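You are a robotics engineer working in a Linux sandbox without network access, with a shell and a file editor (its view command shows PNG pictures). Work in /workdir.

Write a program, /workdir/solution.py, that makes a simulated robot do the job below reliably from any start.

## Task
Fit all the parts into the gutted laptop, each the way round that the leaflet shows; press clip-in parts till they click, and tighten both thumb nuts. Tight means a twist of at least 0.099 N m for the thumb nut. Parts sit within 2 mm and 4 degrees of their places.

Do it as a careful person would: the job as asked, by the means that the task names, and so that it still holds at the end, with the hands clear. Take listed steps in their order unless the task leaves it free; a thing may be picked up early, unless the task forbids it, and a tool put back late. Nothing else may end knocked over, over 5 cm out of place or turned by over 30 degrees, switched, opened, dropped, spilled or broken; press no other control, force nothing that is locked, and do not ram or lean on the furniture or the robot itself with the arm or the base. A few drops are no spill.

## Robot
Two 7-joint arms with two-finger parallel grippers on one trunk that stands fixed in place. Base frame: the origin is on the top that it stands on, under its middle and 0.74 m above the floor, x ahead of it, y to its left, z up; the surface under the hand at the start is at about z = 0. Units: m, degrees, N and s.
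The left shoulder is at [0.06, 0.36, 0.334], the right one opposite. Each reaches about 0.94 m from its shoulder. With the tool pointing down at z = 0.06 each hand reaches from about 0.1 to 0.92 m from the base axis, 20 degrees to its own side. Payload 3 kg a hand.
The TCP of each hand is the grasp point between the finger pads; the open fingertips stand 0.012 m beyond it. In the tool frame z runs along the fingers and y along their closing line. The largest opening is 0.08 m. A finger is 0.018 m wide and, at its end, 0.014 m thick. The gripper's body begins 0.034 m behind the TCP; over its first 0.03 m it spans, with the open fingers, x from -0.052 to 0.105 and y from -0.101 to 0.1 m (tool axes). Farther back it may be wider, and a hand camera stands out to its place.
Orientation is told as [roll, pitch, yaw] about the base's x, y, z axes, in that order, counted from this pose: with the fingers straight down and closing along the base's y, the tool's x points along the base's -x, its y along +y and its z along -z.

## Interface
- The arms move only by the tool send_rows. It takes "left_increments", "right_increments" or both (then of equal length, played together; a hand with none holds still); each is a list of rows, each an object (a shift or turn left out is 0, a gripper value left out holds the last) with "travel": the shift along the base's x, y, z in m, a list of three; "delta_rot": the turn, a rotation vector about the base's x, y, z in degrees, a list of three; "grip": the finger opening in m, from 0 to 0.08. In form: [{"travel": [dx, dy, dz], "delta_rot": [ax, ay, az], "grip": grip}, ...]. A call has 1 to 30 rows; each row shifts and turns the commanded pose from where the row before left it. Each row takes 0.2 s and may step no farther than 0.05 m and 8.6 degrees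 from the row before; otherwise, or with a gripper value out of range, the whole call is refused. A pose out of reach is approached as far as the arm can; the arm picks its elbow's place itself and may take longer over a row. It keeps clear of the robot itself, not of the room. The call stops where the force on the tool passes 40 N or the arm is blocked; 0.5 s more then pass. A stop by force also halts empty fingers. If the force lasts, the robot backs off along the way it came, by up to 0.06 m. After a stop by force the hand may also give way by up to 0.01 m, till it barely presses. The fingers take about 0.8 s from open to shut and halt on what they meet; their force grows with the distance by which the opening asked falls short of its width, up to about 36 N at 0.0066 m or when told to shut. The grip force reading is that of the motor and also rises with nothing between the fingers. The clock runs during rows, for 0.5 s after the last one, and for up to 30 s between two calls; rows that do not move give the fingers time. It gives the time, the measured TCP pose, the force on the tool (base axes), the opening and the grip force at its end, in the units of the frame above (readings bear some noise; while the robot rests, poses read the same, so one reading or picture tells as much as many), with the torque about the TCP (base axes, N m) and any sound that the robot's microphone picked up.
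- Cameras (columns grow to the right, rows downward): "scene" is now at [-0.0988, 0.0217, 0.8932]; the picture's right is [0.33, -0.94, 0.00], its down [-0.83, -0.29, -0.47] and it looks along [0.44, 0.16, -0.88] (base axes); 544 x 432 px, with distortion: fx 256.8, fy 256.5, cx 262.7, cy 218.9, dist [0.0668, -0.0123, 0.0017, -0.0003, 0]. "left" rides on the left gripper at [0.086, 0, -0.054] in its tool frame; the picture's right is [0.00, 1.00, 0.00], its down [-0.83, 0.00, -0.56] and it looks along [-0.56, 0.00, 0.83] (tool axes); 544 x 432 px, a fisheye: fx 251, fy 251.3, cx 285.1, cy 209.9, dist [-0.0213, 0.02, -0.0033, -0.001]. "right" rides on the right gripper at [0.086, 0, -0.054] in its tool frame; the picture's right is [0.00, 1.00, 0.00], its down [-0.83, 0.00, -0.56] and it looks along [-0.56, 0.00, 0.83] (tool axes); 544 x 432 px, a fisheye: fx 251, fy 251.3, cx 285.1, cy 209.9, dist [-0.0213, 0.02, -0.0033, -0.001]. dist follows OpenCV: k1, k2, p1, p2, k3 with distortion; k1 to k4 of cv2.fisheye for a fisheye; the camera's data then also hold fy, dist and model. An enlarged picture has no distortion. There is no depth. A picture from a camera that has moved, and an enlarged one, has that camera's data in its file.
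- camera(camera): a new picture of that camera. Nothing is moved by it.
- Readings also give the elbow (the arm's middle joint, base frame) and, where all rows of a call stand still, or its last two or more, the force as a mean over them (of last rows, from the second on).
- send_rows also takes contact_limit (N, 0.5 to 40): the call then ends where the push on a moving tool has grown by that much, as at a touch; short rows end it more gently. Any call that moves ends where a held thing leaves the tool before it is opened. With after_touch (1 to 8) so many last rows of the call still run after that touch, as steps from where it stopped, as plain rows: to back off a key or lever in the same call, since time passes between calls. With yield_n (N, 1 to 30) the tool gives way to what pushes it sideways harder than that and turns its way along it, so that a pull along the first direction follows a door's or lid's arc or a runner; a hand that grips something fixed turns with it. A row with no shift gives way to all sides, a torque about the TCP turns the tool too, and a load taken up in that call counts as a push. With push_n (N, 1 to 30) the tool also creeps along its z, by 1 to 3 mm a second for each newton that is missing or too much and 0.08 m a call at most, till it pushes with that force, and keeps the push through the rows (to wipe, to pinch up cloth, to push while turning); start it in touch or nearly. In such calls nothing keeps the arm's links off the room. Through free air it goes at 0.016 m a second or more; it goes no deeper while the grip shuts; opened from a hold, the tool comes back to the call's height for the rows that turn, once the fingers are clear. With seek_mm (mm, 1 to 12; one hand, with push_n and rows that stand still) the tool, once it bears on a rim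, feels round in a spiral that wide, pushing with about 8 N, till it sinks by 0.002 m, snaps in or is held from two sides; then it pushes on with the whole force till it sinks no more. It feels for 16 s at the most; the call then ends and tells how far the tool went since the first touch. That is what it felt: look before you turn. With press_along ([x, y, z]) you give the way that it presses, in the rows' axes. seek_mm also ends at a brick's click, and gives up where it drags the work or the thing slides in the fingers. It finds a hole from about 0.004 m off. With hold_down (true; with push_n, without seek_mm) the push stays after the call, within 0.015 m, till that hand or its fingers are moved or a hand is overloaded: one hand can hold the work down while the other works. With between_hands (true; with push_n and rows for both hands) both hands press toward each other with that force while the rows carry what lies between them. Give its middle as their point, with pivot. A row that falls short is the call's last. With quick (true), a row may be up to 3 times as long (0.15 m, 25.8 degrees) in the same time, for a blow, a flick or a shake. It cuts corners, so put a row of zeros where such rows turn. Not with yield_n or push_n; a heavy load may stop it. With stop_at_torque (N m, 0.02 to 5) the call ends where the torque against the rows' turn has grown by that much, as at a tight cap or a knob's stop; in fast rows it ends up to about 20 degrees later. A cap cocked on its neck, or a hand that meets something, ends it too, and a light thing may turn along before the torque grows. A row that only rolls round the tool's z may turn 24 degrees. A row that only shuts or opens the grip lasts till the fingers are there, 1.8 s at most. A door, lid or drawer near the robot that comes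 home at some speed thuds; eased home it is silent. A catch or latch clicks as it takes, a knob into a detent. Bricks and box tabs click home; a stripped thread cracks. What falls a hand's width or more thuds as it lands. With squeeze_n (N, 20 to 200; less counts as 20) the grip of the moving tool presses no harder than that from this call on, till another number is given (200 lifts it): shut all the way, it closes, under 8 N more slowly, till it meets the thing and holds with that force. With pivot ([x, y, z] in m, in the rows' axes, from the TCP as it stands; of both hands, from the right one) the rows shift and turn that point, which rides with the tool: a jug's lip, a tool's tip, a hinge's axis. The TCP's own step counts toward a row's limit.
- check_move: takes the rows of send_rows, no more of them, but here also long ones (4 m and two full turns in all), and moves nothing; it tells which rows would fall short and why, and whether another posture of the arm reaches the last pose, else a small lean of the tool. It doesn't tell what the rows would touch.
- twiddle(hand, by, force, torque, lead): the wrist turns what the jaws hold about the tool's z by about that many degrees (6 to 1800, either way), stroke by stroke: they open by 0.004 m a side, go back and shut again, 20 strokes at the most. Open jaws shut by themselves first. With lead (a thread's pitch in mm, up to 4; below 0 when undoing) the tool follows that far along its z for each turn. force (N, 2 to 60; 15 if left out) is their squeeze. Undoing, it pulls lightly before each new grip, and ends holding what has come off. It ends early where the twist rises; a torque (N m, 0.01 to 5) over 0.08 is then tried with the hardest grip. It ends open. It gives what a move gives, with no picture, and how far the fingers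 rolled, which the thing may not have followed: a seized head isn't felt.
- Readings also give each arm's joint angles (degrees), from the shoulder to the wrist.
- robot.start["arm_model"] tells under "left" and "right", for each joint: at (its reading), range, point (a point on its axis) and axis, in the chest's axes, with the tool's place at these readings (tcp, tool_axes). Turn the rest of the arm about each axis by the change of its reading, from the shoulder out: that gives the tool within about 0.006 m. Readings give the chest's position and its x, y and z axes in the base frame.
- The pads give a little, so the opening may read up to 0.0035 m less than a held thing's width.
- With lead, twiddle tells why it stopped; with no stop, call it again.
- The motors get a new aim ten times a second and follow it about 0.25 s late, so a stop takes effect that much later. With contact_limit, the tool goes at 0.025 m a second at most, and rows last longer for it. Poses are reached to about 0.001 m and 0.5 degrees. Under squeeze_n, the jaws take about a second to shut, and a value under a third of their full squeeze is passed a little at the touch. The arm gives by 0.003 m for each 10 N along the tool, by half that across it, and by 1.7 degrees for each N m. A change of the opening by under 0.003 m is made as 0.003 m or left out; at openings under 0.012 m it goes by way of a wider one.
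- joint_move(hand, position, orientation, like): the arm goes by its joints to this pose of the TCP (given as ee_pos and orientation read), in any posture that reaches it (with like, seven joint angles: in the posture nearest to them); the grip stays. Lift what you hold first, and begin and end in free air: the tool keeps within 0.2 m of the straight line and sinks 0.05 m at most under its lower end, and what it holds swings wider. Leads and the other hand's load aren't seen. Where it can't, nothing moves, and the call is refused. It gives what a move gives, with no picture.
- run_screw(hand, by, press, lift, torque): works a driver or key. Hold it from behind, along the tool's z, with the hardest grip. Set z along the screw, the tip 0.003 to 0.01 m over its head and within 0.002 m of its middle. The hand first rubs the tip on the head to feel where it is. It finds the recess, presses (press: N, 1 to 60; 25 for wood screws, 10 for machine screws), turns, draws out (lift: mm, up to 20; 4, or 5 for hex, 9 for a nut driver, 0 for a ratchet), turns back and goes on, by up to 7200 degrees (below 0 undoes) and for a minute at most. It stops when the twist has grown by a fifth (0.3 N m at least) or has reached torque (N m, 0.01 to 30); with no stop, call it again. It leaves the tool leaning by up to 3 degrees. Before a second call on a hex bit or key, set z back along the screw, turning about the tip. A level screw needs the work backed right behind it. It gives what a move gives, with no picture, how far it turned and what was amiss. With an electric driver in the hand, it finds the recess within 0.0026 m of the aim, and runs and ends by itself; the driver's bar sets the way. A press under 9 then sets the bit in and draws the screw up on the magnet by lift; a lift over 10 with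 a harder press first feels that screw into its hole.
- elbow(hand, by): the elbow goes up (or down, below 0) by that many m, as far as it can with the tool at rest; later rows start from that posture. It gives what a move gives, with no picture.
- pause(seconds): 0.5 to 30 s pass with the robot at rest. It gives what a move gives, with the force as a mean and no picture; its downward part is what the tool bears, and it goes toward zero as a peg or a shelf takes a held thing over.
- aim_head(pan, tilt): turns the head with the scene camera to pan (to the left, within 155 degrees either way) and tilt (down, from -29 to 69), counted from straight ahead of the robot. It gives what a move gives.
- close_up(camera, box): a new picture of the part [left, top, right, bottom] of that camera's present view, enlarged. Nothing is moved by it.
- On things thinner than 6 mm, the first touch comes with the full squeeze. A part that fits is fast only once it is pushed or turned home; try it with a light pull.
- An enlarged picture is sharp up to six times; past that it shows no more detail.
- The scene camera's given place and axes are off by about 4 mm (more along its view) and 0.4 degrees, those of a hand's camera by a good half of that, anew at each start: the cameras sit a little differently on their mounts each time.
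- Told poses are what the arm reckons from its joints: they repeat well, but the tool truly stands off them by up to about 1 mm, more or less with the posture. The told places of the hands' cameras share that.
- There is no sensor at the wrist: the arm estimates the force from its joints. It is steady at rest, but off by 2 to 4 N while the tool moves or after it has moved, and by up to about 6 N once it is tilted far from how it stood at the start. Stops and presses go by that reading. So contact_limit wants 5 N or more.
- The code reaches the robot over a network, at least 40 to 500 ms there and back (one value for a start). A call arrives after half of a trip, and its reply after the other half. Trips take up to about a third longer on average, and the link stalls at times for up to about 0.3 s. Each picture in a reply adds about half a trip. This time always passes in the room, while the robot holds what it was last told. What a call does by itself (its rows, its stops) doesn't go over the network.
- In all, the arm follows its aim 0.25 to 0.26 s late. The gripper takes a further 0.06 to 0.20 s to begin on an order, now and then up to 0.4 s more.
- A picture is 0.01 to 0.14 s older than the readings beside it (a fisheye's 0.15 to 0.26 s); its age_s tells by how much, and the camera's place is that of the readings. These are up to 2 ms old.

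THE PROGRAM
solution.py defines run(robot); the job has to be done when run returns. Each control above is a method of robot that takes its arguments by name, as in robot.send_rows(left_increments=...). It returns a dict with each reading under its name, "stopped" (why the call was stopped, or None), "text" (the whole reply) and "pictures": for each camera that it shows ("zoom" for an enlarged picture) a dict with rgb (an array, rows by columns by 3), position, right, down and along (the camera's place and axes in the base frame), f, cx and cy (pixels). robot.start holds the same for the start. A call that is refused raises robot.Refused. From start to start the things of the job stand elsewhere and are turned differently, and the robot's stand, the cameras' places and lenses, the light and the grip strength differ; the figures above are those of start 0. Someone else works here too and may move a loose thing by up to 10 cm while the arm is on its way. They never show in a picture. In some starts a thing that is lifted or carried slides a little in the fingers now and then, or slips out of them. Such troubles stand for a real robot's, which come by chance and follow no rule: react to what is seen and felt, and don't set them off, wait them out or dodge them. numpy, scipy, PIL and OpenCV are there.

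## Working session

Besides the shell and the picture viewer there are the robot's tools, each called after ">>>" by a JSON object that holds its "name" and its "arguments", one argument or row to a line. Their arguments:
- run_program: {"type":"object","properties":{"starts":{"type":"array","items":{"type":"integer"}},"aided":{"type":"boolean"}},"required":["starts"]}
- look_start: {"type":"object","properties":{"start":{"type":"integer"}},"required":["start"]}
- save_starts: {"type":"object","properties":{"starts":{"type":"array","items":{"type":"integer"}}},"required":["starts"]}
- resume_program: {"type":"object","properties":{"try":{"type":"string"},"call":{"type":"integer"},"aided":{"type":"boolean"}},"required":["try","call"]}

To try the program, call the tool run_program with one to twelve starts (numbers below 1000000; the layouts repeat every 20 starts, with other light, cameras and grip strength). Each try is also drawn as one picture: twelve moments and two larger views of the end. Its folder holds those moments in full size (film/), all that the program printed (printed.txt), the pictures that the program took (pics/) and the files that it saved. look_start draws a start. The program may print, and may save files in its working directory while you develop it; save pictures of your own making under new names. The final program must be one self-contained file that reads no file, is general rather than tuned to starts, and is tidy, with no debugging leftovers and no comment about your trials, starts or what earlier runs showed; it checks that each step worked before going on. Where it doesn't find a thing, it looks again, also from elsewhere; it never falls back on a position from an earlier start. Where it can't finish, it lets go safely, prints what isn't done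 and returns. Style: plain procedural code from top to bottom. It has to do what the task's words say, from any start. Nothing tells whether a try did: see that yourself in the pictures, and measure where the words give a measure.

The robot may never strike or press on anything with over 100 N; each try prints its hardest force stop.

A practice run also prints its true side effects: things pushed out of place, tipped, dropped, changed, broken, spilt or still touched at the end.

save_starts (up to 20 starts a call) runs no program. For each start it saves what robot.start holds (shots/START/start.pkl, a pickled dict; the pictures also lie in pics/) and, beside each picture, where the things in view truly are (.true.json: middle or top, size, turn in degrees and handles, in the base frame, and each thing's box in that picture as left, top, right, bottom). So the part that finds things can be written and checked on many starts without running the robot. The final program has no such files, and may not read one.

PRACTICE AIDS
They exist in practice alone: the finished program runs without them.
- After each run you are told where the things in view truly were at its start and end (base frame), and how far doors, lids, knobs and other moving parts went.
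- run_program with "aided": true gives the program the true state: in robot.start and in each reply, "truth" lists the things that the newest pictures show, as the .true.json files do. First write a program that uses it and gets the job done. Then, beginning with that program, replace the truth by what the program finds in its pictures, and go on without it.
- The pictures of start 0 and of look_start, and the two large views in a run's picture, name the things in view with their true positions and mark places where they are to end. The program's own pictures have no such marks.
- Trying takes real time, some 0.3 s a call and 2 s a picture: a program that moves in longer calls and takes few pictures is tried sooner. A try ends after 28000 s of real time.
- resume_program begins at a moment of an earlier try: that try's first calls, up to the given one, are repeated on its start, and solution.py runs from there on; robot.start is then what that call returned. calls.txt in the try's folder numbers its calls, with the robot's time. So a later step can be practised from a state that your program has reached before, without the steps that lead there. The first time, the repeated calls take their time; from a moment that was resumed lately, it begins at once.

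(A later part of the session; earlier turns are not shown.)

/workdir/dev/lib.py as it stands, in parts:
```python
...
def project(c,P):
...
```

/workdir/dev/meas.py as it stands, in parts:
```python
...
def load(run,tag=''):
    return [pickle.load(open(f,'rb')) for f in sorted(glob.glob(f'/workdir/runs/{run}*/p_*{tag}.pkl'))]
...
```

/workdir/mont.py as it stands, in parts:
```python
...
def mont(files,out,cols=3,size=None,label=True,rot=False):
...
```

View /workdir/start0/pics/000_scene.png

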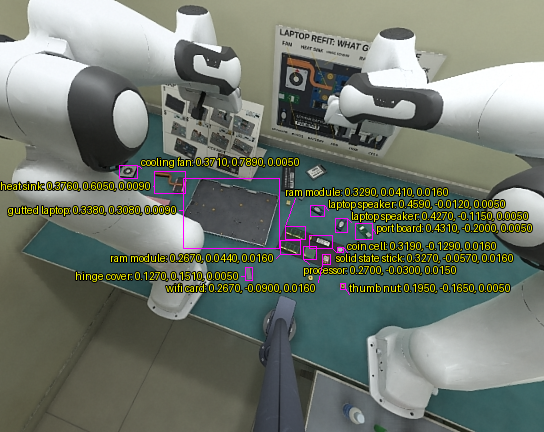

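```bash
cd /workdir; cat dev/cal_parts.py dev/cal_left.py dev/cal_lap.py dev/meas.py mont.py; cat solution.py
```

```text
from bundle import *
import pickle
DARK=(40,40,42);GREY=(110,110,110);STEEL=(165,165,165);WHITE=(215,215,205);GOLD=(185,145,50);GREEN=(35,110,55);RED=(165,45,35);BLUE=(40,75,130);YELLOW=(210,160,30);COPPER=(165,90,45);BEIGE=(195,190,150)
def span(x0,x1,y0,y1,low,high,c,corner=0,sharp=True): return block((x0+x1)/2,(y0+y1)/2,x1-x0,y1-y0,low,high,c,corner,sharp)
G=lambda p:type('P',(),p)
M={}
def disk(p):
    g=G(p); return [block(0,0,g.d_w,g.d_d,0,g.d_h,GREY),span(g.d_l0,g.d_l1,-g.d_ly,g.d_ly,g.d_lh,g.d_lh,WHITE),span(-g.d_w/2,g.d_c1,-g.d_cy,g.d_cy,g.d_lh,g.d_lh,DARK)]
M['disk']=(disk,dict(d_w=78,d_d=54,d_h=7.5,d_l0=-22,d_l1=34,d_ly=21,d_lh=8,d_c1=-33,d_cy=18))
def battery(p):
    g=G(p); return [block(0,0,g.b_w,g.b_d,0,g.b_h,DARK),span(g.b_l0,g.b_l1,g.b_l2,g.b_l3,g.b_lh,g.b_lh,WHITE),span(g.b_c0,g.b_c1,g.b_c2,g.b_c3,g.b_lh,g.b_lh,WHITE)]
M['battery']=(battery,dict(b_w=160,b_d=56,b_h=7,b_l0=-65,b_l1=14,b_l2=-21,b_l3=-8,b_lh=7.3,b_c0=54.5,b_c1=73.5,b_c2=20,b_c3=28))
def hinge(p):
    g=G(p); return [block(0,0,g.h_w,g.h_d,0,g.h_h,GREY,0.6)]
M['hinge']=(hinge,dict(h_w=44,h_d=16,h_h=11))
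def jack(p):
    g=G(p); return [block(0,0,g.j_w,g.j_d,0,g.j_h,YELLOW,1),span(g.j_0,g.j_1,-g.j_y,g.j_y,g.j_bh,g.j_bh,STEEL)]
M['jack']=(jack,dict(j_w=18,j_d=14,j_h=10.6,j_0=-8,j_1=-2,j_y=7.1,j_bh=11))
def speaker(p):
    g=G(p); return [block(0,0,g.s_w,g.s_d,0,g.s_h,DARK,3.5),disc(0,0,g.s_cw,g.s_ch,g.s_ch,STEEL,g.s_cd)]+[x for s in (1,-1) for x in (disc(0,s*g.s_y,g.s_r,g.s_rh,g.s_rh,BLUE),disc(0,s*g.s_y,g.s_o,g.s_rh+.01,g.s_rh+.01,DARK))]
M['speaker']=(speaker,dict(s_w=24,s_d=50,s_h=8.3,s_cw=16,s_cd=25,s_ch=8.6,s_y=19,s_r=8.4,s_rh=8.5,s_o=4.4))
def port(p):
    g=G(p); return [block(0,0,g.p_w,g.p_d,0,g.p_h,GREEN,2),block(g.p_ux,0,g.p_uw,g.p_ud,g.p_h,g.p_uh,STEEL),block(g.p_cx,0,g.p_cw,g.p_cd,g.p_h,g.p_ch,WHITE),disc(g.p_x0,0,g.p_o,g.p_h+.01,g.p_h+.01,DARK),disc(g.p_x1,0,g.p_o,g.p_h+.01,g.p_h+.01,DARK)]
M['port']=(port,dict(p_w=62,p_d=28,p_h=1.6,p_ux=-23,p_uw=17,p_ud=15,p_uh=9.5,p_cx=11,p_cw=9,p_cd=18,p_ch=8,p_x0=-3,p_x1=25,p_o=4.5))
def ram(p):
    g=G(p); return [block(0,0,g.r_w,g.r_d,0,g.r_h,GREEN,1)]+[block(g.r_x+g.r_p*k,g.r_y,g.r_cw,g.r_cd,g.r_h,g.r_ch,DARK) for k in (-1.5,-.5,.5,1.5)]+[span(g.r_g0,g.r_g1,-g.r_d/2+.2,g.r_gy,g.r_h+.01,g.r_h+.01,GOLD),span(g.r_g2,g.r_g3,-g.r_d/2+.2,g.r_gy,g.r_h+.01,g.r_h+.01,GOLD)]
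M['ram']=(ram,dict(r_w=68,r_d=30,r_h=1.8,r_x=0,r_p=16.3,r_y=2.5,r_cw=12.4,r_cd=18,r_ch=3,r_g0=-32.4,r_g1=-10.4,r_g2=-6.9,r_g3=32,r_gy=-11.2))
def ssd(p):
    g=G(p); return [block(0,0,g.m_w,g.m_d,0,g.m_h,DARK),span(g.m_l0-.7,g.m_l1+.7,-g.m_ly-.7,g.m_ly+.7,g.m_h,g.m_lh-.05,DARK,sharp=False),span(g.m_l0,g.m_l1,-g.m_ly,g.m_ly,g.m_lh,g.m_lh,WHITE),span(g.m_g0,g.m_g1,-g.m_gy,g.m_gy,g.m_h+.01,g.m_h+.01,GOLD)]
M['ssd']=(ssd,dict(m_w=80,m_d=22,m_h=1.8,m_l0=-14.5,m_l1=32.5,m_ly=8.2,m_lh=3,m_g0=-39.8,m_g1=-36,m_gy=10))
def cpu(p):
    g=G(p); return [block(0,0,g.c_w,g.c_w,0,g.c_h,GREEN),block(0,0,g.c_dw,g.c_dd,g.c_h,g.c_dh,GREY),shape([(-g.c_a,-g.c_a),(-g.c_b,-g.c_a),(-g.c_a,-g.c_b)],g.c_h+.05,g.c_h+.05,YELLOW)]
M['cpu']=(cpu,dict(c_w=38,c_h=1.9,c_dw=18,c_dd=12,c_dh=2.9,c_a=18,c_b=10))
def wifi(p):
    g=G(p); return [block(0,0,g.w_w,g.w_d,0,g.w_h,RED,1),block(0,g.w_y,g.w_s,g.w_s,g.w_h,g.w_lh-.05,DARK,sharp=False),block(0,g.w_y,g.w_l,g.w_l2,g.w_lh,g.w_lh,WHITE)]+[disc(s*g.w_ax,g.w_ay,g.w_ad,g.w_ah,g.w_ah,GOLD) for s in (1,-1)]+[span(g.w_g0,g.w_g1,-g.w_d/2+.2,g.w_gy,g.w_h+.01,g.w_h+.01,GOLD),span(g.w_g2,g.w_g3,-g.w_d/2+.2,g.w_gy,g.w_h+.01,g.w_h+.01,GOLD)]
M['wifi']=(wifi,dict(w_w=22,w_d=30,w_h=1.8,w_y=0,w_s=18,w_l=17.3,w_l2=17.3,w_lh=3.2,w_ax=5,w_ay=12,w_ad=2.8,w_ah=2.4,w_g0=-9,w_g1=-3.7,w_g2=-1.2,w_g3=9.6,w_gy=-11.3))
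def cell(p):
    g=G(p); return [disc(0,0,g.e_w,0,g.e_h,STEEL)]
M['cell']=(cell,dict(e_w=20,e_h=3.2))
def nut(p):
    g=G(p); return [disc(0,0,g.n_w,0,g.n_h,GOLD),disc(0,0,g.n_o,g.n_h+.01,g.n_h+.01,DARK)]
M['nut']=(nut,dict(n_w=16,n_h=9,n_o=6))
def fan(p):
    g=G(p); z=g.f_h; return [block(0,0,g.f_w,g.f_w,0,z-.05,DARK,3),block(0,0,g.f_t,g.f_t,z,z,STEEL,3),disc(0,0,g.f_o,z+.01,z+.01,DARK),disc(0,0,g.f_r,g.f_rh,g.f_rh,STEEL),shape([(0,g.f_a),(-g.f_b,g.f_c),(g.f_b,g.f_c)],z+.02,z+.02,RED)]+[disc(s*g.f_x,s*g.f_x,g.f_d,z+.01,z+.01,DARK) for s in (1,-1)]
M['fan']=(fan,dict(f_w=56,f_t=55.6,f_h=10,f_o=37,f_r=18.5,f_rh=10.3,f_a=26.5,f_b=6.3,f_c=20,f_x=23,f_d=4.5))
if __name__=='__main__':
    P=load('011'); he={'right':nudge(np.array([float(sys.argv[1])*1e-3,0,0,0,0,0]))}
    V=[mkview(p,he['right']) for p in P if p['cam']=='right']
    init=dict(disk=flat(.645,.036,0,143),hinge=flat(.505,.058,0,-15),jack=flat(.451,.104,0,8),port=flat(.431,-.2,0,54),cpu=flat(.27,-.03,.014,-93))
    mont([overlay(M[v['tag']][0](M[v['tag']][1]),init[v['tag']],v) for v in V if v['tag'] in init][:20],'/workdir/pics/a.png',5,380)
from cal_parts import *
def sink(p):
    g=G(p); 
    return [block(0,0,g.k_w,g.k_d,g.k_l,g.k_h,GREY,4)]+[disc(0,s*g.k_y,g.k_o,g.k_h+.01,g.k_h+.01,DARK) for s in (1,-1)]+[span(g.k_0,g.k_1,g.k_2,g.k_3,0,g.k_fh,COPPER),
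       span(-28,15,-5,5,g.k_h+.02,17,COPPER,sharp=False),span(-50,-40,12,34,g.k_h+.02,17,COPPER,sharp=False),span(g.k_0,-60,42,52,g.k_h+.02,17,COPPER,sharp=False),
       shape([(-28,-5),(-28,5),(-40,12),(-50,12),(-43,0)],g.k_h,17,COPPER,False),shape([(-60,52),(-60,42),(-50,34),(-40,34),(-47,47)],g.k_h,17,COPPER,False)]
M['sink']=(sink,dict(k_w=30,k_d=76,k_l=9.5,k_h=12.5,k_y=30,k_o=6,k_0=-115,k_1=-56,k_2=39.5,k_3=54,k_fh=12.5))
def board(p):
    g=G(p); h=g.t; m=[block(0,0,g.W,g.D,0,h,BLUE,2),block(g.can_x,g.can_y,g.can_w,g.can_d,h,g.can_h,STEEL,.7)]
    m+=[disc(s*g.ox,-s*g.oy,4.5,h+.01,h+.01,DARK) for s in (1,-1)]
    m+=[block(g.cx,g.cy,g.cw,g.cw,h,g.ch,BEIGE)]
    for s in (1,-1): m+=[disc(g.cx,g.cy+s*g.sy,g.sd,h,g.sh,GOLD),disc(g.cx,g.cy+s*g.sy,5,g.sh,14.5,STEEL,sharp=False),disc(g.cx,g.cy+s*g.sy,g.td,g.th,g.th,WHITE)]
    for x,y in ((g.r1x,g.r1y),(g.r2x,g.r2y)): m+=[block(x,y,g.rw,g.rd,h,g.rh,DARK),span(x-g.rw/2,x+g.rw/2,y-g.rd/2,y-g.rd/2+g.gs,g.rh+.05,g.rh+.05,GOLD)]
    m+=[block(g.wx,g.wy,g.ww,g.wd,h,g.rh,DARK),span(g.wx-g.ww/2,g.wx+g.ww/2,g.wy-g.wd/2,g.wy-g.wd/2+g.gs,g.rh+.05,g.rh+.05,GOLD)]
    m+=[block(g.mx,g.my,g.mw,g.md,h,g.rh,DARK),span(g.mx-g.mw/2,g.mx-g.mw/2+g.gs,g.my-g.md/2,g.my+g.md/2,g.rh+.05,g.rh+.05,GOLD)]
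    m+=[disc(g.ex,g.ey,g.ed,h,g.eh,DARK),disc(g.ex,g.ey,g.eg,g.eh+.05,g.eh+.05,GOLD)]
    m+=[block(g.ax,g.ay,g.aw,g.ad,h,g.ah,WHITE)]+[block(x,g.by,g.bw,g.ad,h,g.ah,WHITE) for x in (g.b0,g.b1,g.b2)]
    for k,(x,y,w) in enumerate(CH): m+=[block(p[f'q{k}x'],p[f'q{k}y'],p[f'q{k}w'],p[f'q{k}w'],h,g.qh,DARK)]
    return m
CH=[(-95.5,26,7),(-95.5,14,7),(-95.5,2.5,7),(-29,36.5,14),(-13.5,38,9),(-38,-14,8),(22.5,2,7),(52.5,1.5,7),(82.5,1,8)]
def c(x,y):
    a=np.radians(0.55); x,y=(x+0.5)/1.012,(y-2)/1.012; return x*np.cos(a)-y*np.sin(a),x*np.sin(a)+y*np.cos(a)
B=dict(t=1.6,W=208,D=108,can_w=22,can_d=30,can_h=10.5,ox=98,oy=48,cw=34,ch=4.1,sy=30,sd=9.5,sh=6.6,td=3.6,th=17,rw=66,rd=24,rh=4.1,gs=3,ww=20,wd=24,mw=78,md=16,ed=16,eh=4.1,eg=8,aw=34,ad=5,ah=4,bw=14,qh=2.8)
B['can_x'],B['can_y']=c(-20,2);B['cx'],B['cy']=c(-68.3,18.6);B['r1x'],B['r1y']=c(37.5,27.5);B['r2x'],B['r2y']=c(37,-22.5);B['wx'],B['wy']=c(88,29);B['mx'],B['my']=c(-56.5,-37.5);B['ex'],B['ey']=c(88,-21);B['ax'],B['ay']=c(26.5,51.5);B['b0'],B['by']=c(10,-48.5);B['b1']=c(35.5,-48.7)[0];B['b2']=c(65.5,-49)[0]
for k,(x,y,w) in enumerate(CH): B[f'q{k}x'],B[f'q{k}y']=c(x,y); B[f'q{k}w']=w
M['board']=(board,B)
if __name__=='__main__':
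    P=load('011'); he={'left':np.eye(4)}
    V=[mkview(p) for p in P if p['cam']=='left']
    init=dict(sink=flat(.376,.605,0,-77)@flat(.05,-.009,0),fan=flat(.371,.789,0,-166),board=flat(.189,.72,.01,116))
    par={}
    for n in init: par.update(M[n][1])
    O=[dict(fn=M[n][0],pose=init[n],sig=[2e-3,2e-3,1e-5,1e-5,1e-5,0.02],tags=[n],spacing=2e-3) for n in init]
    bundle(O,V,he,par,reaches=(3.5,3,2.5,2,2,1.8,1.5,1.2,1,0.8,0.6,0.5,0.4,0.35),fixpar=3,verbose=True,stop_sig=(4e-4,1.5e-3),psig=1.5)
    for o in O: init[o['tags'][0]]=o['pose']
    pickle.dump((init,he,par),open('p3.pkl','wb'))
    mont([overlay(M[v['tag']][0](par),init[v['tag']],v) for v in [V[i-69] for i in (69,73,77,79,82,83,90,91,92,94,95,96)]],'/workdir/pics/a.png',4,480)
from bundle import *
GREY=(95,95,100);BRASS=(200,150,40);WHITE=(215,215,210);DARK=(40,40,42);STEEL=(170,170,170)
par=dict(fl=8,sx0=-66,sx1=130,sy0=-14,sy1=82,sd=8,sz=12.5,mx=32,my=34,pz=20,px0=-140,px1=-112,py=-5,pd=7.4,psz=10,ppz=17,fx0=-145,fy0=32,fx1=-100,fy1=77,fz=15,kx=148,ky0=-51,ky1=-89,kz=15,td=2,bx=162,by=106,by2=106,bz=16,bd=3.2,hx=57,hy=106,hw=37.6,hd=9.6,hz=16,wz=17,wt=2.5,wx=168.7,wy=113.7)
def lap(p):
    g=type('P',(),p); m=[block(0,0,335.2,225.2,0,g.fl,GREY,sharp=False)]
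    for x,y in ((g.sx0,g.sy0),(g.sx0,g.sy1),(g.sx1,g.sy0),(g.sx1,g.sy1),(g.mx,g.my)): m.append(disc(x,y,g.sd,g.sz,g.sz,BRASS))
    for x in (g.px0,g.px1): m.append(disc(x,g.py,g.pd,g.psz,g.psz,BRASS))
    for x,y,z in [(g.sx0,g.sy1,g.pz),(g.sx1,g.sy0,g.pz),(g.px0,g.py,g.ppz),(g.px1,g.py,g.ppz),(g.fx0,g.fy0,g.fz),(g.fx1,g.fy1,g.fz)]+[(s*g.kx,y,g.kz) for s in (1,-1) for y in (g.ky0,g.ky1)]:
        m+=[disc(x,y,3.6,8,z-2,GREY,sharp=False),disc(x,y,g.td,z,z,WHITE)]
    for x,y in [(s*g.bx,t*g.by) for s in (1,-1) for t in (1,-1)]+[(0,g.by2),(0,-g.by2)]:
        m+=[disc(x,y,6,3,g.bz-0.1,DARK,sharp=False),disc(x,y,g.bd,g.bz,g.bz,BRASS)]
    for s in (1,-1): m+=[block(s*g.hx,g.hy,40,12,3,g.hz-1.2,STEEL,sharp=False),block(s*g.hx,g.hy,g.hw,g.hd,g.hz,g.hz,WHITE)]
    for x,y,w,d in ((0,-g.wy,328,g.wt),(-g.wx,-65,g.wt,88),(-g.wx,60,g.wt,98),(g.wx,-24,g.wt,170),(g.wx,97,g.wt,24),(0,g.wy,55,g.wt),(-125,g.wy,78,g.wt),(125,g.wy,78,g.wt)):
        m+=[block(x,y,w,d,0,g.wz-0.1,GREY,sharp=False),block(x,y,w,d,g.wz,g.wz,WHITE)]
    return m
if __name__=='__main__':
    V=[mkview(p) for p in load('010','_lap')]
    import pickle; he=pickle.load(open('he12.pkl','rb'))
    o=dict(fn=lap,pose=flat(0.346,0.073,0,-92)@flat(0,-0.001,0),sig=[1e-3,1e-3,1e-5,1e-5,1e-5,0.01],tags=['lap'])
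    S=bundle([o],V,he,par,reaches=(2,2,1.8,1.5,1.5,1.2,0.8,0.5,0.35,0.3),fixpar=1,psig=3)
    print(np.round(S*[1e3,1e3,1e3,57.3,57.3,57.3],2))
    mont([overlay(lap(par),o['pose'],v) for v in V[::3]][:12],'/workdir/pics/a.png',4,500)
    import pickle; pickle.dump((par,he,o['pose'],[v['pose'] for v in V]),open('lap.pkl','wb'))
import sys,glob; sys.path.insert(0,'/workdir/dev'); sys.path.insert(0,'/workdir')
from lib import *
from mont import mont
def load(run,tag=''):
    return [pickle.load(open(f,'rb')) for f in sorted(glob.glob(f'/workdir/runs/{run}*/p_*{tag}.pkl'))]
def grid(im,size,res,step=10,off=(0,0)):
    im=np.ascontiguousarray(im[...,::-1]); h,w=im.shape[:2]; ov=im.copy()
    for x in range(-200,201,step):
        u=int(round((x-off[0])/1000/res+(w-1)/2))
        if 0<=u<w: cv2.line(ov,(u,0),(u,h),(0,255,255),1); cv2.putText(im,str(x),(u+2,12),0,0.4,(0,255,255),1); cv2.putText(ov,str(x),(u+2,12),0,0.4,(0,255,255),1)
        v=int(round(-(x-off[1])/1000/res+(h-1)/2))
        if 0<=v<h: cv2.line(ov,(0,v),(w,v),(0,255,255),1); cv2.putText(im,str(x),(2,v-2),0,0.4,(0,255,255),1); cv2.putText(ov,str(x),(2,v-2),0,0.4,(0,255,255),1)
    return cv2.addWeighted(im,0.75,ov,0.25,0)
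def og(c,centre,yaw,size,res,z,step=10):
    return grid(ortho(c,centre,yaw,size,res,z),size,res,step)
import sys,cv2,numpy as np
def mont(files,out,cols=3,size=None,label=True,rot=False):
    ims=[cv2.imread(f) if isinstance(f,str) else f for f in files]
    if rot: ims=[i[::-1,::-1].copy() for i in ims]
    if size: ims=[cv2.resize(i,None,fx=size/max(i.shape[:2]),fy=size/max(i.shape[:2]),interpolation=cv2.INTER_CUBIC if size>max(i.shape[:2]) else cv2.INTER_AREA) for i in ims]
    H=max(i.shape[0] for i in ims);W=max(i.shape[1] for i in ims)
    rows=(len(ims)+cols-1)//cols
    o=np.zeros((rows*H,cols*W,3),np.uint8)
    for k,i in enumerate(ims):
        y,x=k//cols*H,k%cols*W
        o[y:y+i.shape[0],x:x+i.shape[1]]=i
        if label and isinstance(files[k],str): cv2.putText(o,files[k].split('/')[-1][:-4],(x+3,y+14),0,0.45,(0,255,255),1)
    cv2.imwrite(out,o)
if __name__=='__main__':
    a=sys.argv[1:]
    rot='-r' in a; a=[x for x in a if x!='-r']
    mont(a[3:],a[0],int(a[1]),int(a[2]) or None,rot=rot)
import sys,time; sys.path.insert(0,'/workdir/dev')
from lib import *
def run(robot):
    b=Bot(robot)
    b.go('right',[0.40,-0.04,0.30]); b.go('left',[0.38,0.42,0.34]); b.go('left',[0.38,0.16,0.34],down(-90)); 
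    b.go('right',[0.38,-0.05,0.22],grip=0.03); b.send('right',[{}]*3)
    b.zoom_at('left',b.pos('right')+[0,0,0.03],0.13,'side')
    b.go('right',[0.38,-0.05,0.22],down(90)); b.send('right',[{}]*3)
    b.zoom_at('left',b.pos('right')+[0,0,0.03],0.13,'side')
    b.zoom_at('left',b.pos('right'),0.04,'side')
    b.zoom_at('right',b.pos('right'),0.04,'own')
    b.go('right',grip=0.0); b.send('right',[{}]*3)
    b.zoom_at('right',b.pos('right'),0.04,'own')
    b.zoom_at('left',b.pos('right'),0.04,'side')
    b.cam('right','fish')
```

```bash
cd /workdir; ls runs; ls runs/014_start0 | head -40; ls shots/0 shots/0/pics; python - <<'E'
import json,pickle
s=pickle.load(open('shots/0/start.pkl','rb'))
print(s.keys())
print(json.load(open('shots/0/pics/000_scene.true.json')))
print({k:v for k,v in s['pictures']['left'].items() if k!='rgb'})
print(s['arm_model']['right'])
E
```

```text
002_start0
003_start0
004_start0
005_start0
006_start0
007_start0
008_start0
009_start12
010_start12
011_start0
012_start0
013_start15
013_start9
014_start0
014_start1
014_start2
014_start3
014_start4
014_start5
014_start6
014_start7
014_start8
014_start9
015_start0
calls.txt
film
film.png
p_000_head.pkl
p_001_head.pkl
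p_002_head.pkl
pics
printed.txt
solution.py
shots/0:
pics
start.pkl

shots/0/pics:
000_left.json
000_left.png
000_left.true.json
000_right.json
000_right.png
000_right.true.json
000_scene.json
000_scene.png
000_scene.true.json
dict_keys(['stopped', 'text', 'time_s', 'left_ee_pos', 'left_orientation', 'left_contact_force', 'left_wrist_torque', 'left_finger_gap', 'left_gripper_force', 'left_joint angles', 'left_elbow', 'right_ee_pos', 'right_orientation', 'right_contact_force', 'right_wrist_torque', 'right_finger_gap', 'right_gripper_force', 'right_joint angles', 'right_elbow', 'chest position', 'chest axes', 'head pan, tilt', 'pictures', 'arm_model'])
{'time_s': 0.0, 'things': [{'name': 'gutted laptop', 'centre': [0.338, 0.308, 0.009], 'size': [0.34, 0.23, 0.018], 'yaw': -85.0, 'tilt': 0, 'foot_top_z': [0.0, 0.019], 'box': [183, 178, 279, 248]}, {'name': 'main board', 'centre': [0.189, 0.72, 0.018], 'size': [0.208, 0.108, 0.017], 'yaw': 116.0, 'tilt': 0, 'foot_top_z': [0.01, 0.027]}, {'name': 'heat sink', 'centre': [0.376, 0.605, 0.009], 'size': [0.131, 0.092, 0.017], 'yaw': -77.0, 'tilt': 0, 'foot_top_z': [0.0, 0.017], 'box': [154, 171, 185, 193]}, {'name': 'cooling fan', 'centre': [0.371, 0.789, 0.005], 'size': [0.056, 0.056, 0.01], 'yaw': -166.0, 'tilt': 0, 'foot_top_z': [0.0, 0.01], 'box': [119, 165, 137, 178]}, {'name': 'port board', 'centre': [0.431, -0.2, 0.005], 'size': [0.063, 0.028, 0.009], 'yaw': 54.0, 'tilt': 0, 'foot_top_z': [0.0, 0.01], 'box': [355, 223, 372, 239]}, {'name': 'laptop speaker', 'centre': [0.427, -0.115, 0.005], 'size': [0.024, 0.05, 0.009], 'yaw': -104.0, 'tilt': 0, 'foot_top_z': [0.0, 0.009], 'box': [335, 218, 347, 232]}, {'name': 'laptop speaker', 'centre': [0.459, -0.012, 0.005], 'size': [0.024, 0.05, 0.009], 'yaw': -17.0, 'tilt': 0, 'foot_top_z':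 [0.0, 0.009], 'box': [310, 205, 324, 216]}, {'name': 'processor', 'centre': [0.27, -0.03, 0.015], 'size': [0.038, 0.038, 0.003], 'yaw': -93.0, 'tilt': 0, 'foot_top_z': [0.014, 0.017], 'box': [303, 246, 316, 259]}, {'name': 'ram module', 'centre': [0.267, 0.044, 0.016], 'size': [0.068, 0.03, 0.003], 'yaw': -93.0, 'tilt': 0, 'foot_top_z': [0.014, 0.017], 'box': [280, 240, 300, 254]}, {'name': 'ram module', 'centre': [0.329, 0.041, 0.016], 'size': [0.068, 0.03, 0.003], 'yaw': -93.0, 'tilt': 0, 'foot_top_z': [0.014, 0.017], 'box': [285, 226, 305, 239]}, {'name': 'solid state stick', 'centre': [0.327, -0.057, 0.016], 'size': [0.08, 0.022, 0.003], 'yaw': -93.0, 'tilt': 0, 'foot_top_z': [0.014, 0.017], 'box': [309, 235, 332, 248]}, {'name': 'wifi card', 'centre': [0.267, -0.09, 0.016], 'size': [0.022, 0.03, 0.003], 'yaw': -93.0, 'tilt': 0, 'foot_top_z': [0.014, 0.017], 'box': [322, 254, 330, 264]}, {'name': 'coin cell', 'centre': [0.319, -0.129, 0.016], 'size': [0.02, 0.02, 0.003], 'yaw': -93.0, 'tilt': 0, 'foot_top_z': [0.014, 0.017], 'box': [337, 247, 343, 252]}, {'name': 'thumb nut', 'centre': [0.195, -0.165, 0.005], 'size': [0.016, 0.016, 0.009], 'yaw': 28.0, 'tilt': 0, 'foot_top_z': [0.0, 0.009], 'box': [340, 283, 345, 289]}, {'name': 'charging jack', 'centre': [0.451, 0.104, 0.006], 'size': [0.018, 0.014, 0.011], 'yaw': 8.0, 'tilt': 0, 'foot_top_z': [0.0, 0.011]}, {'name': 'hinge cover', 'centre': [0.127, 0.151, 0.005], 'size': [0.044, 0.016, 0.011], 'yaw': -150.0, 'tilt': 0, 'foot_top_z': [0.0, 0.011], 'box': [245, 267, 252, 280]}]}
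{'position': array([0.4406, 0.4163, 0.3477]), 'right': array([0.001 , 1.    , 0.0019]), 'down': array([ 0.8274, -0.0019,  0.5615]), 'along': array([ 0.5615,  0.001 , -0.8274]), 'f': 251.0, 'cx': 285.1, 'cy': 209.9, 'fy': 251.3, 'dist': array([-0.0213,  0.02  , -0.0033, -0.001 ]), 'model': 'fisheye', 'age_s': 0.253}
{'at': [27.71, 12.3, 4.2, 107.75, -1.03, 59.94, 32.33], 'range': [[-164.0, 164.0], [-99.0, 99.0], [-164.0, 164.0], [6.0, 174.0], [-164.0, 164.0], [-33.0, 179.0], [-209.0, 119.0]], 'point': [[0.06, -0.36, 0.0], [0.06, -0.36, 0.0], [0.1196, -0.3287, 0.3088], [0.188, -0.286, 0.2912], [0.5046, -0.0874, 0.1705], [0.5046, -0.0874, 0.1705], [0.579, -0.0402, 0.0636]], 'axis': [[0.0, 0.0, 1.0], [-0.4649, 0.8853, 0.0], [0.1887, 0.0991, 0.977], [-0.5271, 0.8497, 0.0156], [0.7316, 0.463, -0.5003], [-0.5348, 0.845, 0.0], [0.0006, 0.0004, -1.0]], 'slides': [False, False, False, False, False, False, False], 'tcp': [0.5791, -0.0402, -0.0364], 'tool_axes': [[-1.0, 0.0, -0.0006], [0.0, 1.0, 0.0004], [0.0006, 0.0004, -1.0]]}
```

```bash
cd /workdir; ls pics | head -50; ls runs/010_start12 | head -80; python - <<'E'
import sys; sys.path.insert(0,'dev')
from meas import *
P=load('010')
print([(i,p['tag'],p['cam']) for i,p in enumerate(P)])
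E
```

```text
a.png
b.png
m0.png
m12.png
m18.png
m6.png
calls.txt
film
film.png
p_000_lapall.pkl
p_001_lap.pkl
p_002_lap.pkl
p_003_lap.pkl
p_004_lap.pkl
p_005_lapall.pkl
p_006_lap.pkl
p_007_lap.pkl
p_008_lap.pkl
p_009_lap.pkl
p_010_lapall.pkl
p_011_lap.pkl
p_012_lap.pkl
p_013_lap.pkl
p_014_lap.pkl
p_015_lapall.pkl
p_016_lap.pkl
p_017_lap.pkl
p_018_lap.pkl
p_019_lap.pkl
p_020_lapall.pkl
p_021_lap.pkl
p_022_lap.pkl
p_023_lap.pkl
p_024_lap.pkl
p_025_lapall.pkl
p_026_lap.pkl
p_027_lap.pkl
p_028_lap.pkl
p_029_lap.pkl
p_030_lapall.pkl
p_031_lap.pkl
p_032_lap.pkl
p_033_lap.pkl
p_034_lap.pkl
p_035_lapall.pkl
p_036_lap.pkl
p_037_lap.pkl
p_038_lap.pkl
p_039_lap.pkl
pics
printed.txt
solution.py
[(0, 'lapall', 'right'), (1, 'lap', 'right'), (2, 'lap', 'right'), (3, 'lap', 'right'), (4, 'lap', 'right'), (5, 'lapall', 'right'), (6, 'lap', 'right'), (7, 'lap', 'right'), (8, 'lap', 'right'), (9, 'lap', 'right'), (10, 'lapall', 'right'), (11, 'lap', 'right'), (12, 'lap', 'right'), (13, 'lap', 'right'), (14, 'lap', 'right'), (15, 'lapall', 'right'), (16, 'lap', 'right'), (17, 'lap', 'right'), (18, 'lap', 'right'), (19, 'lap', 'right'), (20, 'lapall', 'left'), (21, 'lap', 'left'), (22, 'lap', 'left'), (23, 'lap', 'left'), (24, 'lap', 'left'), (25, 'lapall', 'left'), (26, 'lap', 'left'), (27, 'lap', 'left'), (28, 'lap', 'left'), (29, 'lap', 'left'), (30, 'lapall', 'left'), (31, 'lap', 'left'), (32, 'lap', 'left'), (33, 'lap', 'left'), (34, 'lap', 'left'), (35, 'lapall', 'left'), (36, 'lap', 'left'), (37, 'lap', 'left'), (38, 'lap', 'left'), (39, 'lap', 'left')]
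```

```bash
cd /workdir; python - <<'E'
import sys; sys.path.insert(0,'dev')
from meas import *
ims=[]
for s in range(10):
    for p in load('014_start%d'%s)[:3] if s in (0,3,6,9) else []:
        ims.append(p['rgb'][...,::-1].copy())
mont(ims,'pics/a.png',3)
E
```

```text
(no output)
```

View /workdir/pics/a.png

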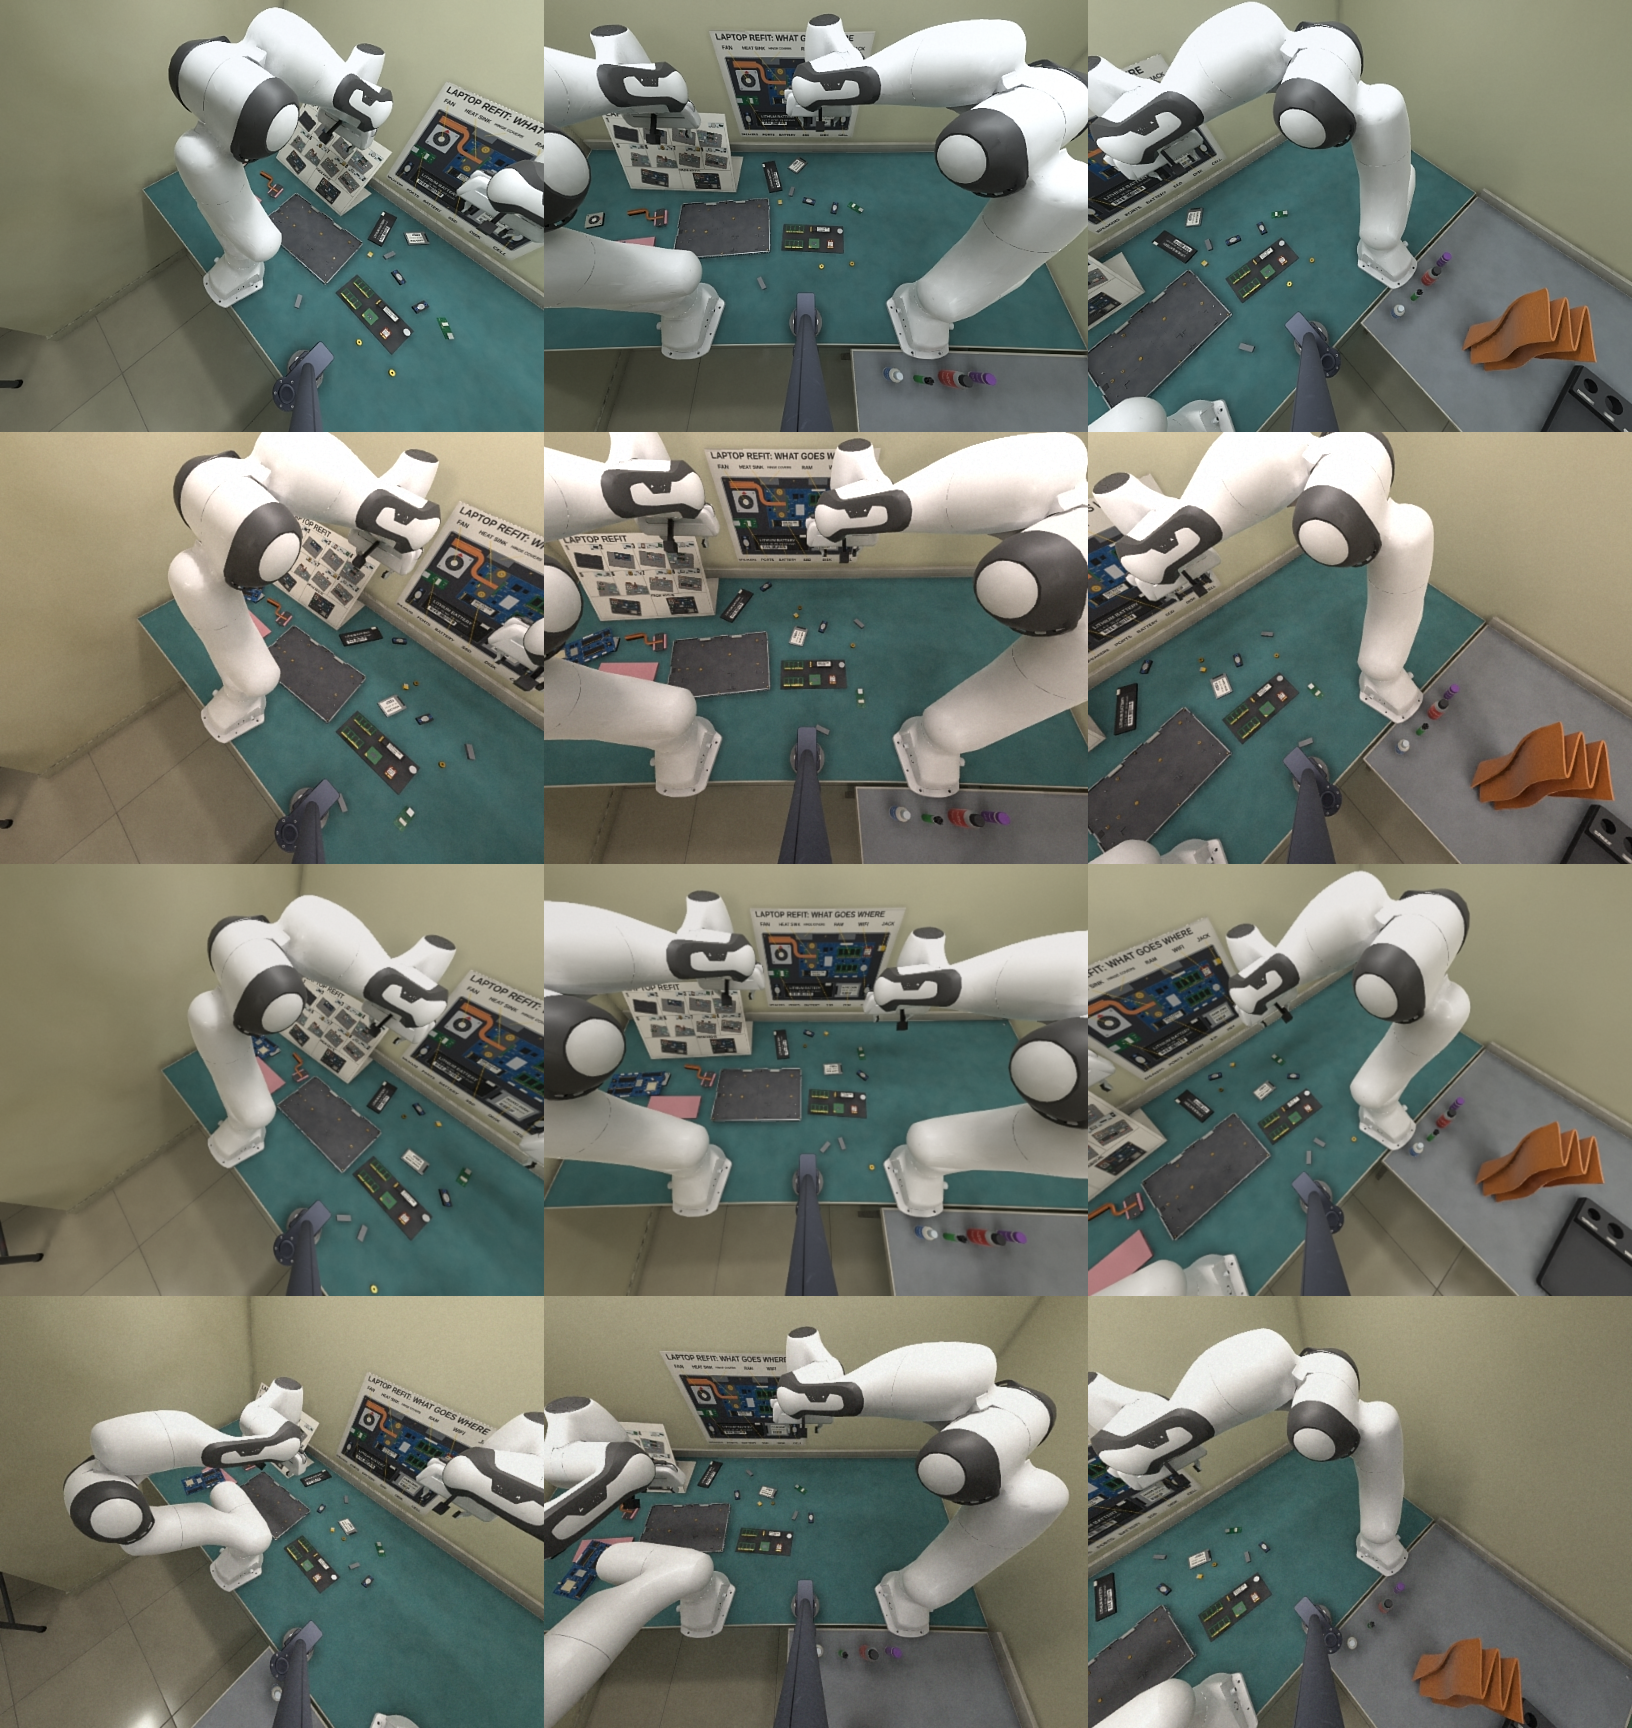

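```bash
cd /workdir; python - <<'E'
import json,glob,collections
c=collections.Counter()
for f in glob.glob('shots/*/pics/*.true.json'):
    for t in json.load(open(f))['things']: c[t['name']]+=1
print(c)
import sys; sys.path.insert(0,'dev')
from meas import *
for run in ('002','003','004','005','006','007','008','009','013_start15','013_start9'):
    P=load(run); print(run,len(P),collections.Counter((p['tag'],p['cam']) for p in P).most_common(8))
ims=[cv2.imread(f'shots/{s}/pics/000_left.png') for s in range(12)]
mont(ims,'pics/a.png',4,480)
E
```

```text
Counter({'laptop speaker': 120, 'ram module': 120, 'thumb nut': 90, 'gutted laptop': 60, 'heat sink': 60, 'port board': 60, 'processor': 60, 'solid state stick': 60, 'wifi card': 60, 'coin cell': 60, 'charging jack': 57, 'main board': 54, 'cooling fan': 54, 'hinge cover': 42, 'slim hard disk': 3})
002 0 []
003 0 []
004 0 []
005 13 [(('leaf', 'left'), 13)]
006 17 [(('board', 'left'), 8), (('lap', 'left'), 7), (('sink', 'left'), 1), (('fan', 'left'), 1)]
007 19 [(('tray', 'right'), 12), (('port', 'right'), 2), (('spk', 'right'), 2), (('jack', 'right'), 2), (('wide', 'right'), 1)]
008 0 []
009 0 []
013_start15 7 [(('survey', 'right'), 4), (('survey', 'left'), 3)]
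013_start9 7 [(('survey', 'right'), 4), (('survey', 'left'), 3)]
```

View /workdir/pics/a.png

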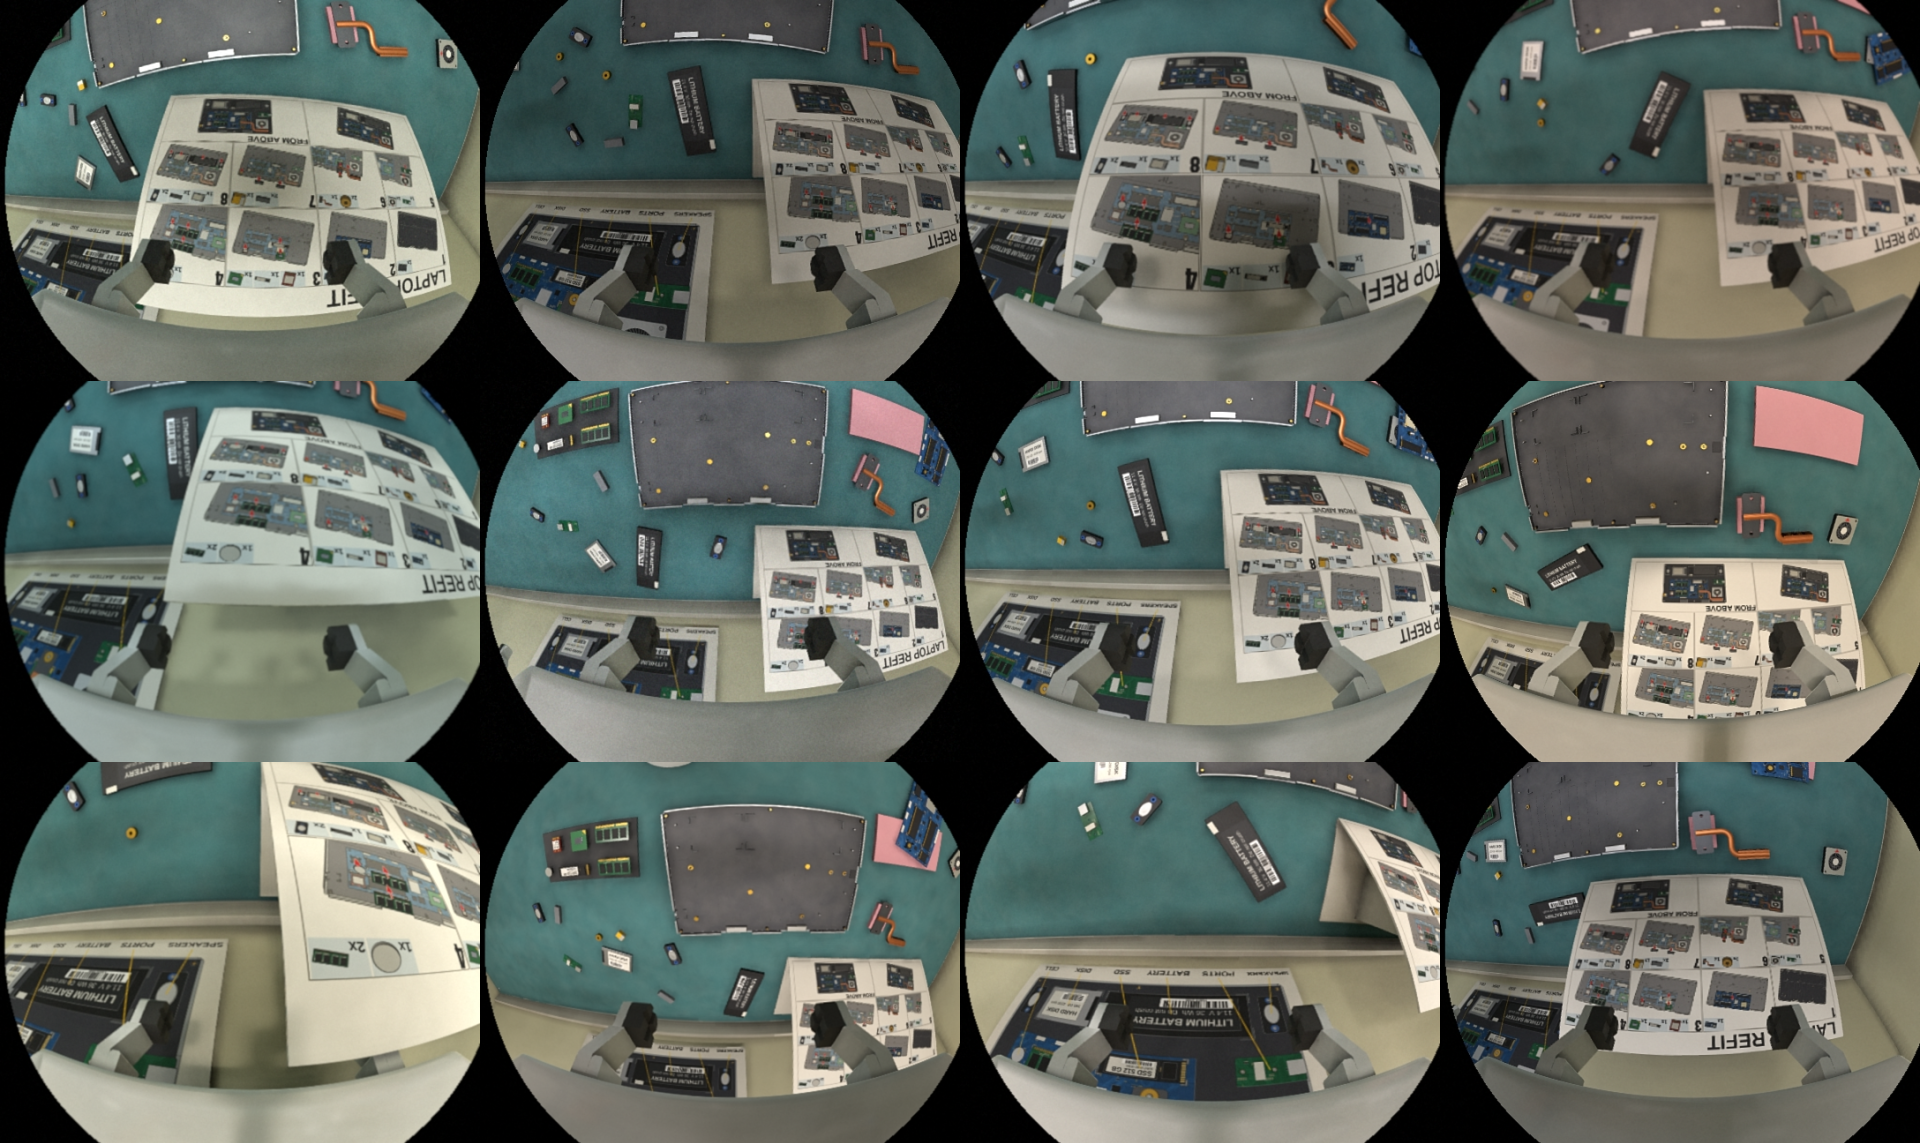

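```bash
cd /workdir; python - <<'E'
import sys,pickle,json; sys.path.insert(0,'dev')
from lib import *
from scipy.optimize import least_squares
k=544/480
obs={0:[(171,96),(386,103),(133,305),(451,281)],
     5:[(756-480,526-381),(917-480,531-381),(765-480,691-381),(947-480,669-381)],
     11:[(1591-1440,876-762),(1797-1440,880-762),(1559-1440,1064-762),(1853-1440,1047-762)],
     7:[(1631-1440,559-381),(1845-1440,561-381),None,None],
     6:[(1221-960,470-381),None,(1237-960,683-381),None],
     10:[(1336-960,818-762),None,(1418-960,1010-762),None]}
for s,o in obs.items():
    st=pickle.load(open(f'shots/{s}/start.pkl','rb')); c=st['pictures']['left']
    L=json.load(open(f'shots/{s}/pics/000_scene.true.json'))['things'][0]
    def pts(x):
        a=np.radians(x[2]); u=np.array([np.sin(a),-np.cos(a),0]); b=np.array([np.cos(a),np.sin(a),0]); p=np.array([x[0],x[1],0])
        return np.array([p,p-u*x[3],p+b*x[4]+[0,0,x[5]],p-u*x[3]+b*x[4]+[0,0,x[5]]])
    def res(x):
        uv=project(c,pts(x)); return np.r_[np.concatenate([uv[i]-np.array(o[i])*k for i in range(4) if o[i]]),(x[2:]-[0,.4,.1,.26])*[.01,5,5,5]]
    r=least_squares(res,[0.5,0.3,0,0.4,0.1,0.26]); print(s,np.round(r.x,3),np.round(r.cost,2),'laptop',L['centre'],L['yaw'])
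    if s==10:
        f=lambda x:project(c,np.array([[x[0],x[1],0]]))[0]-np.array((1321-960,920-762))*k
        print('back foot',least_squares(f,[.6,.3]).x)
E
```

```text
0 [0.504 0.29  1.083 0.369 0.14  0.268] 12.4 laptop [0.338, 0.308, 0.009] -85.0
5 [ 0.516  0.36  -0.593  0.423  0.167  0.265] 132.63 laptop [0.359, 0.304, 0.009] -89.0
11 [0.509 0.309 2.325 0.409 0.148 0.293] 72.5 laptop [0.335, 0.31, 0.009] -90.0
7 [ 0.516  0.428 -0.203  0.434  0.1    0.26 ] 0.01 laptop [0.331, 0.413, 0.009] -91.0
6 [0.525 0.252 3.058 0.4   0.112 0.286] 0.01 laptop [0.331, 0.196, 0.009] -90.0
10 [ 0.445  0.102 -8.314  0.4    0.139  0.27 ] 0.02 laptop [0.289, 0.047, 0.009] -90.0
back foot [0.63562011 0.10764856]
```

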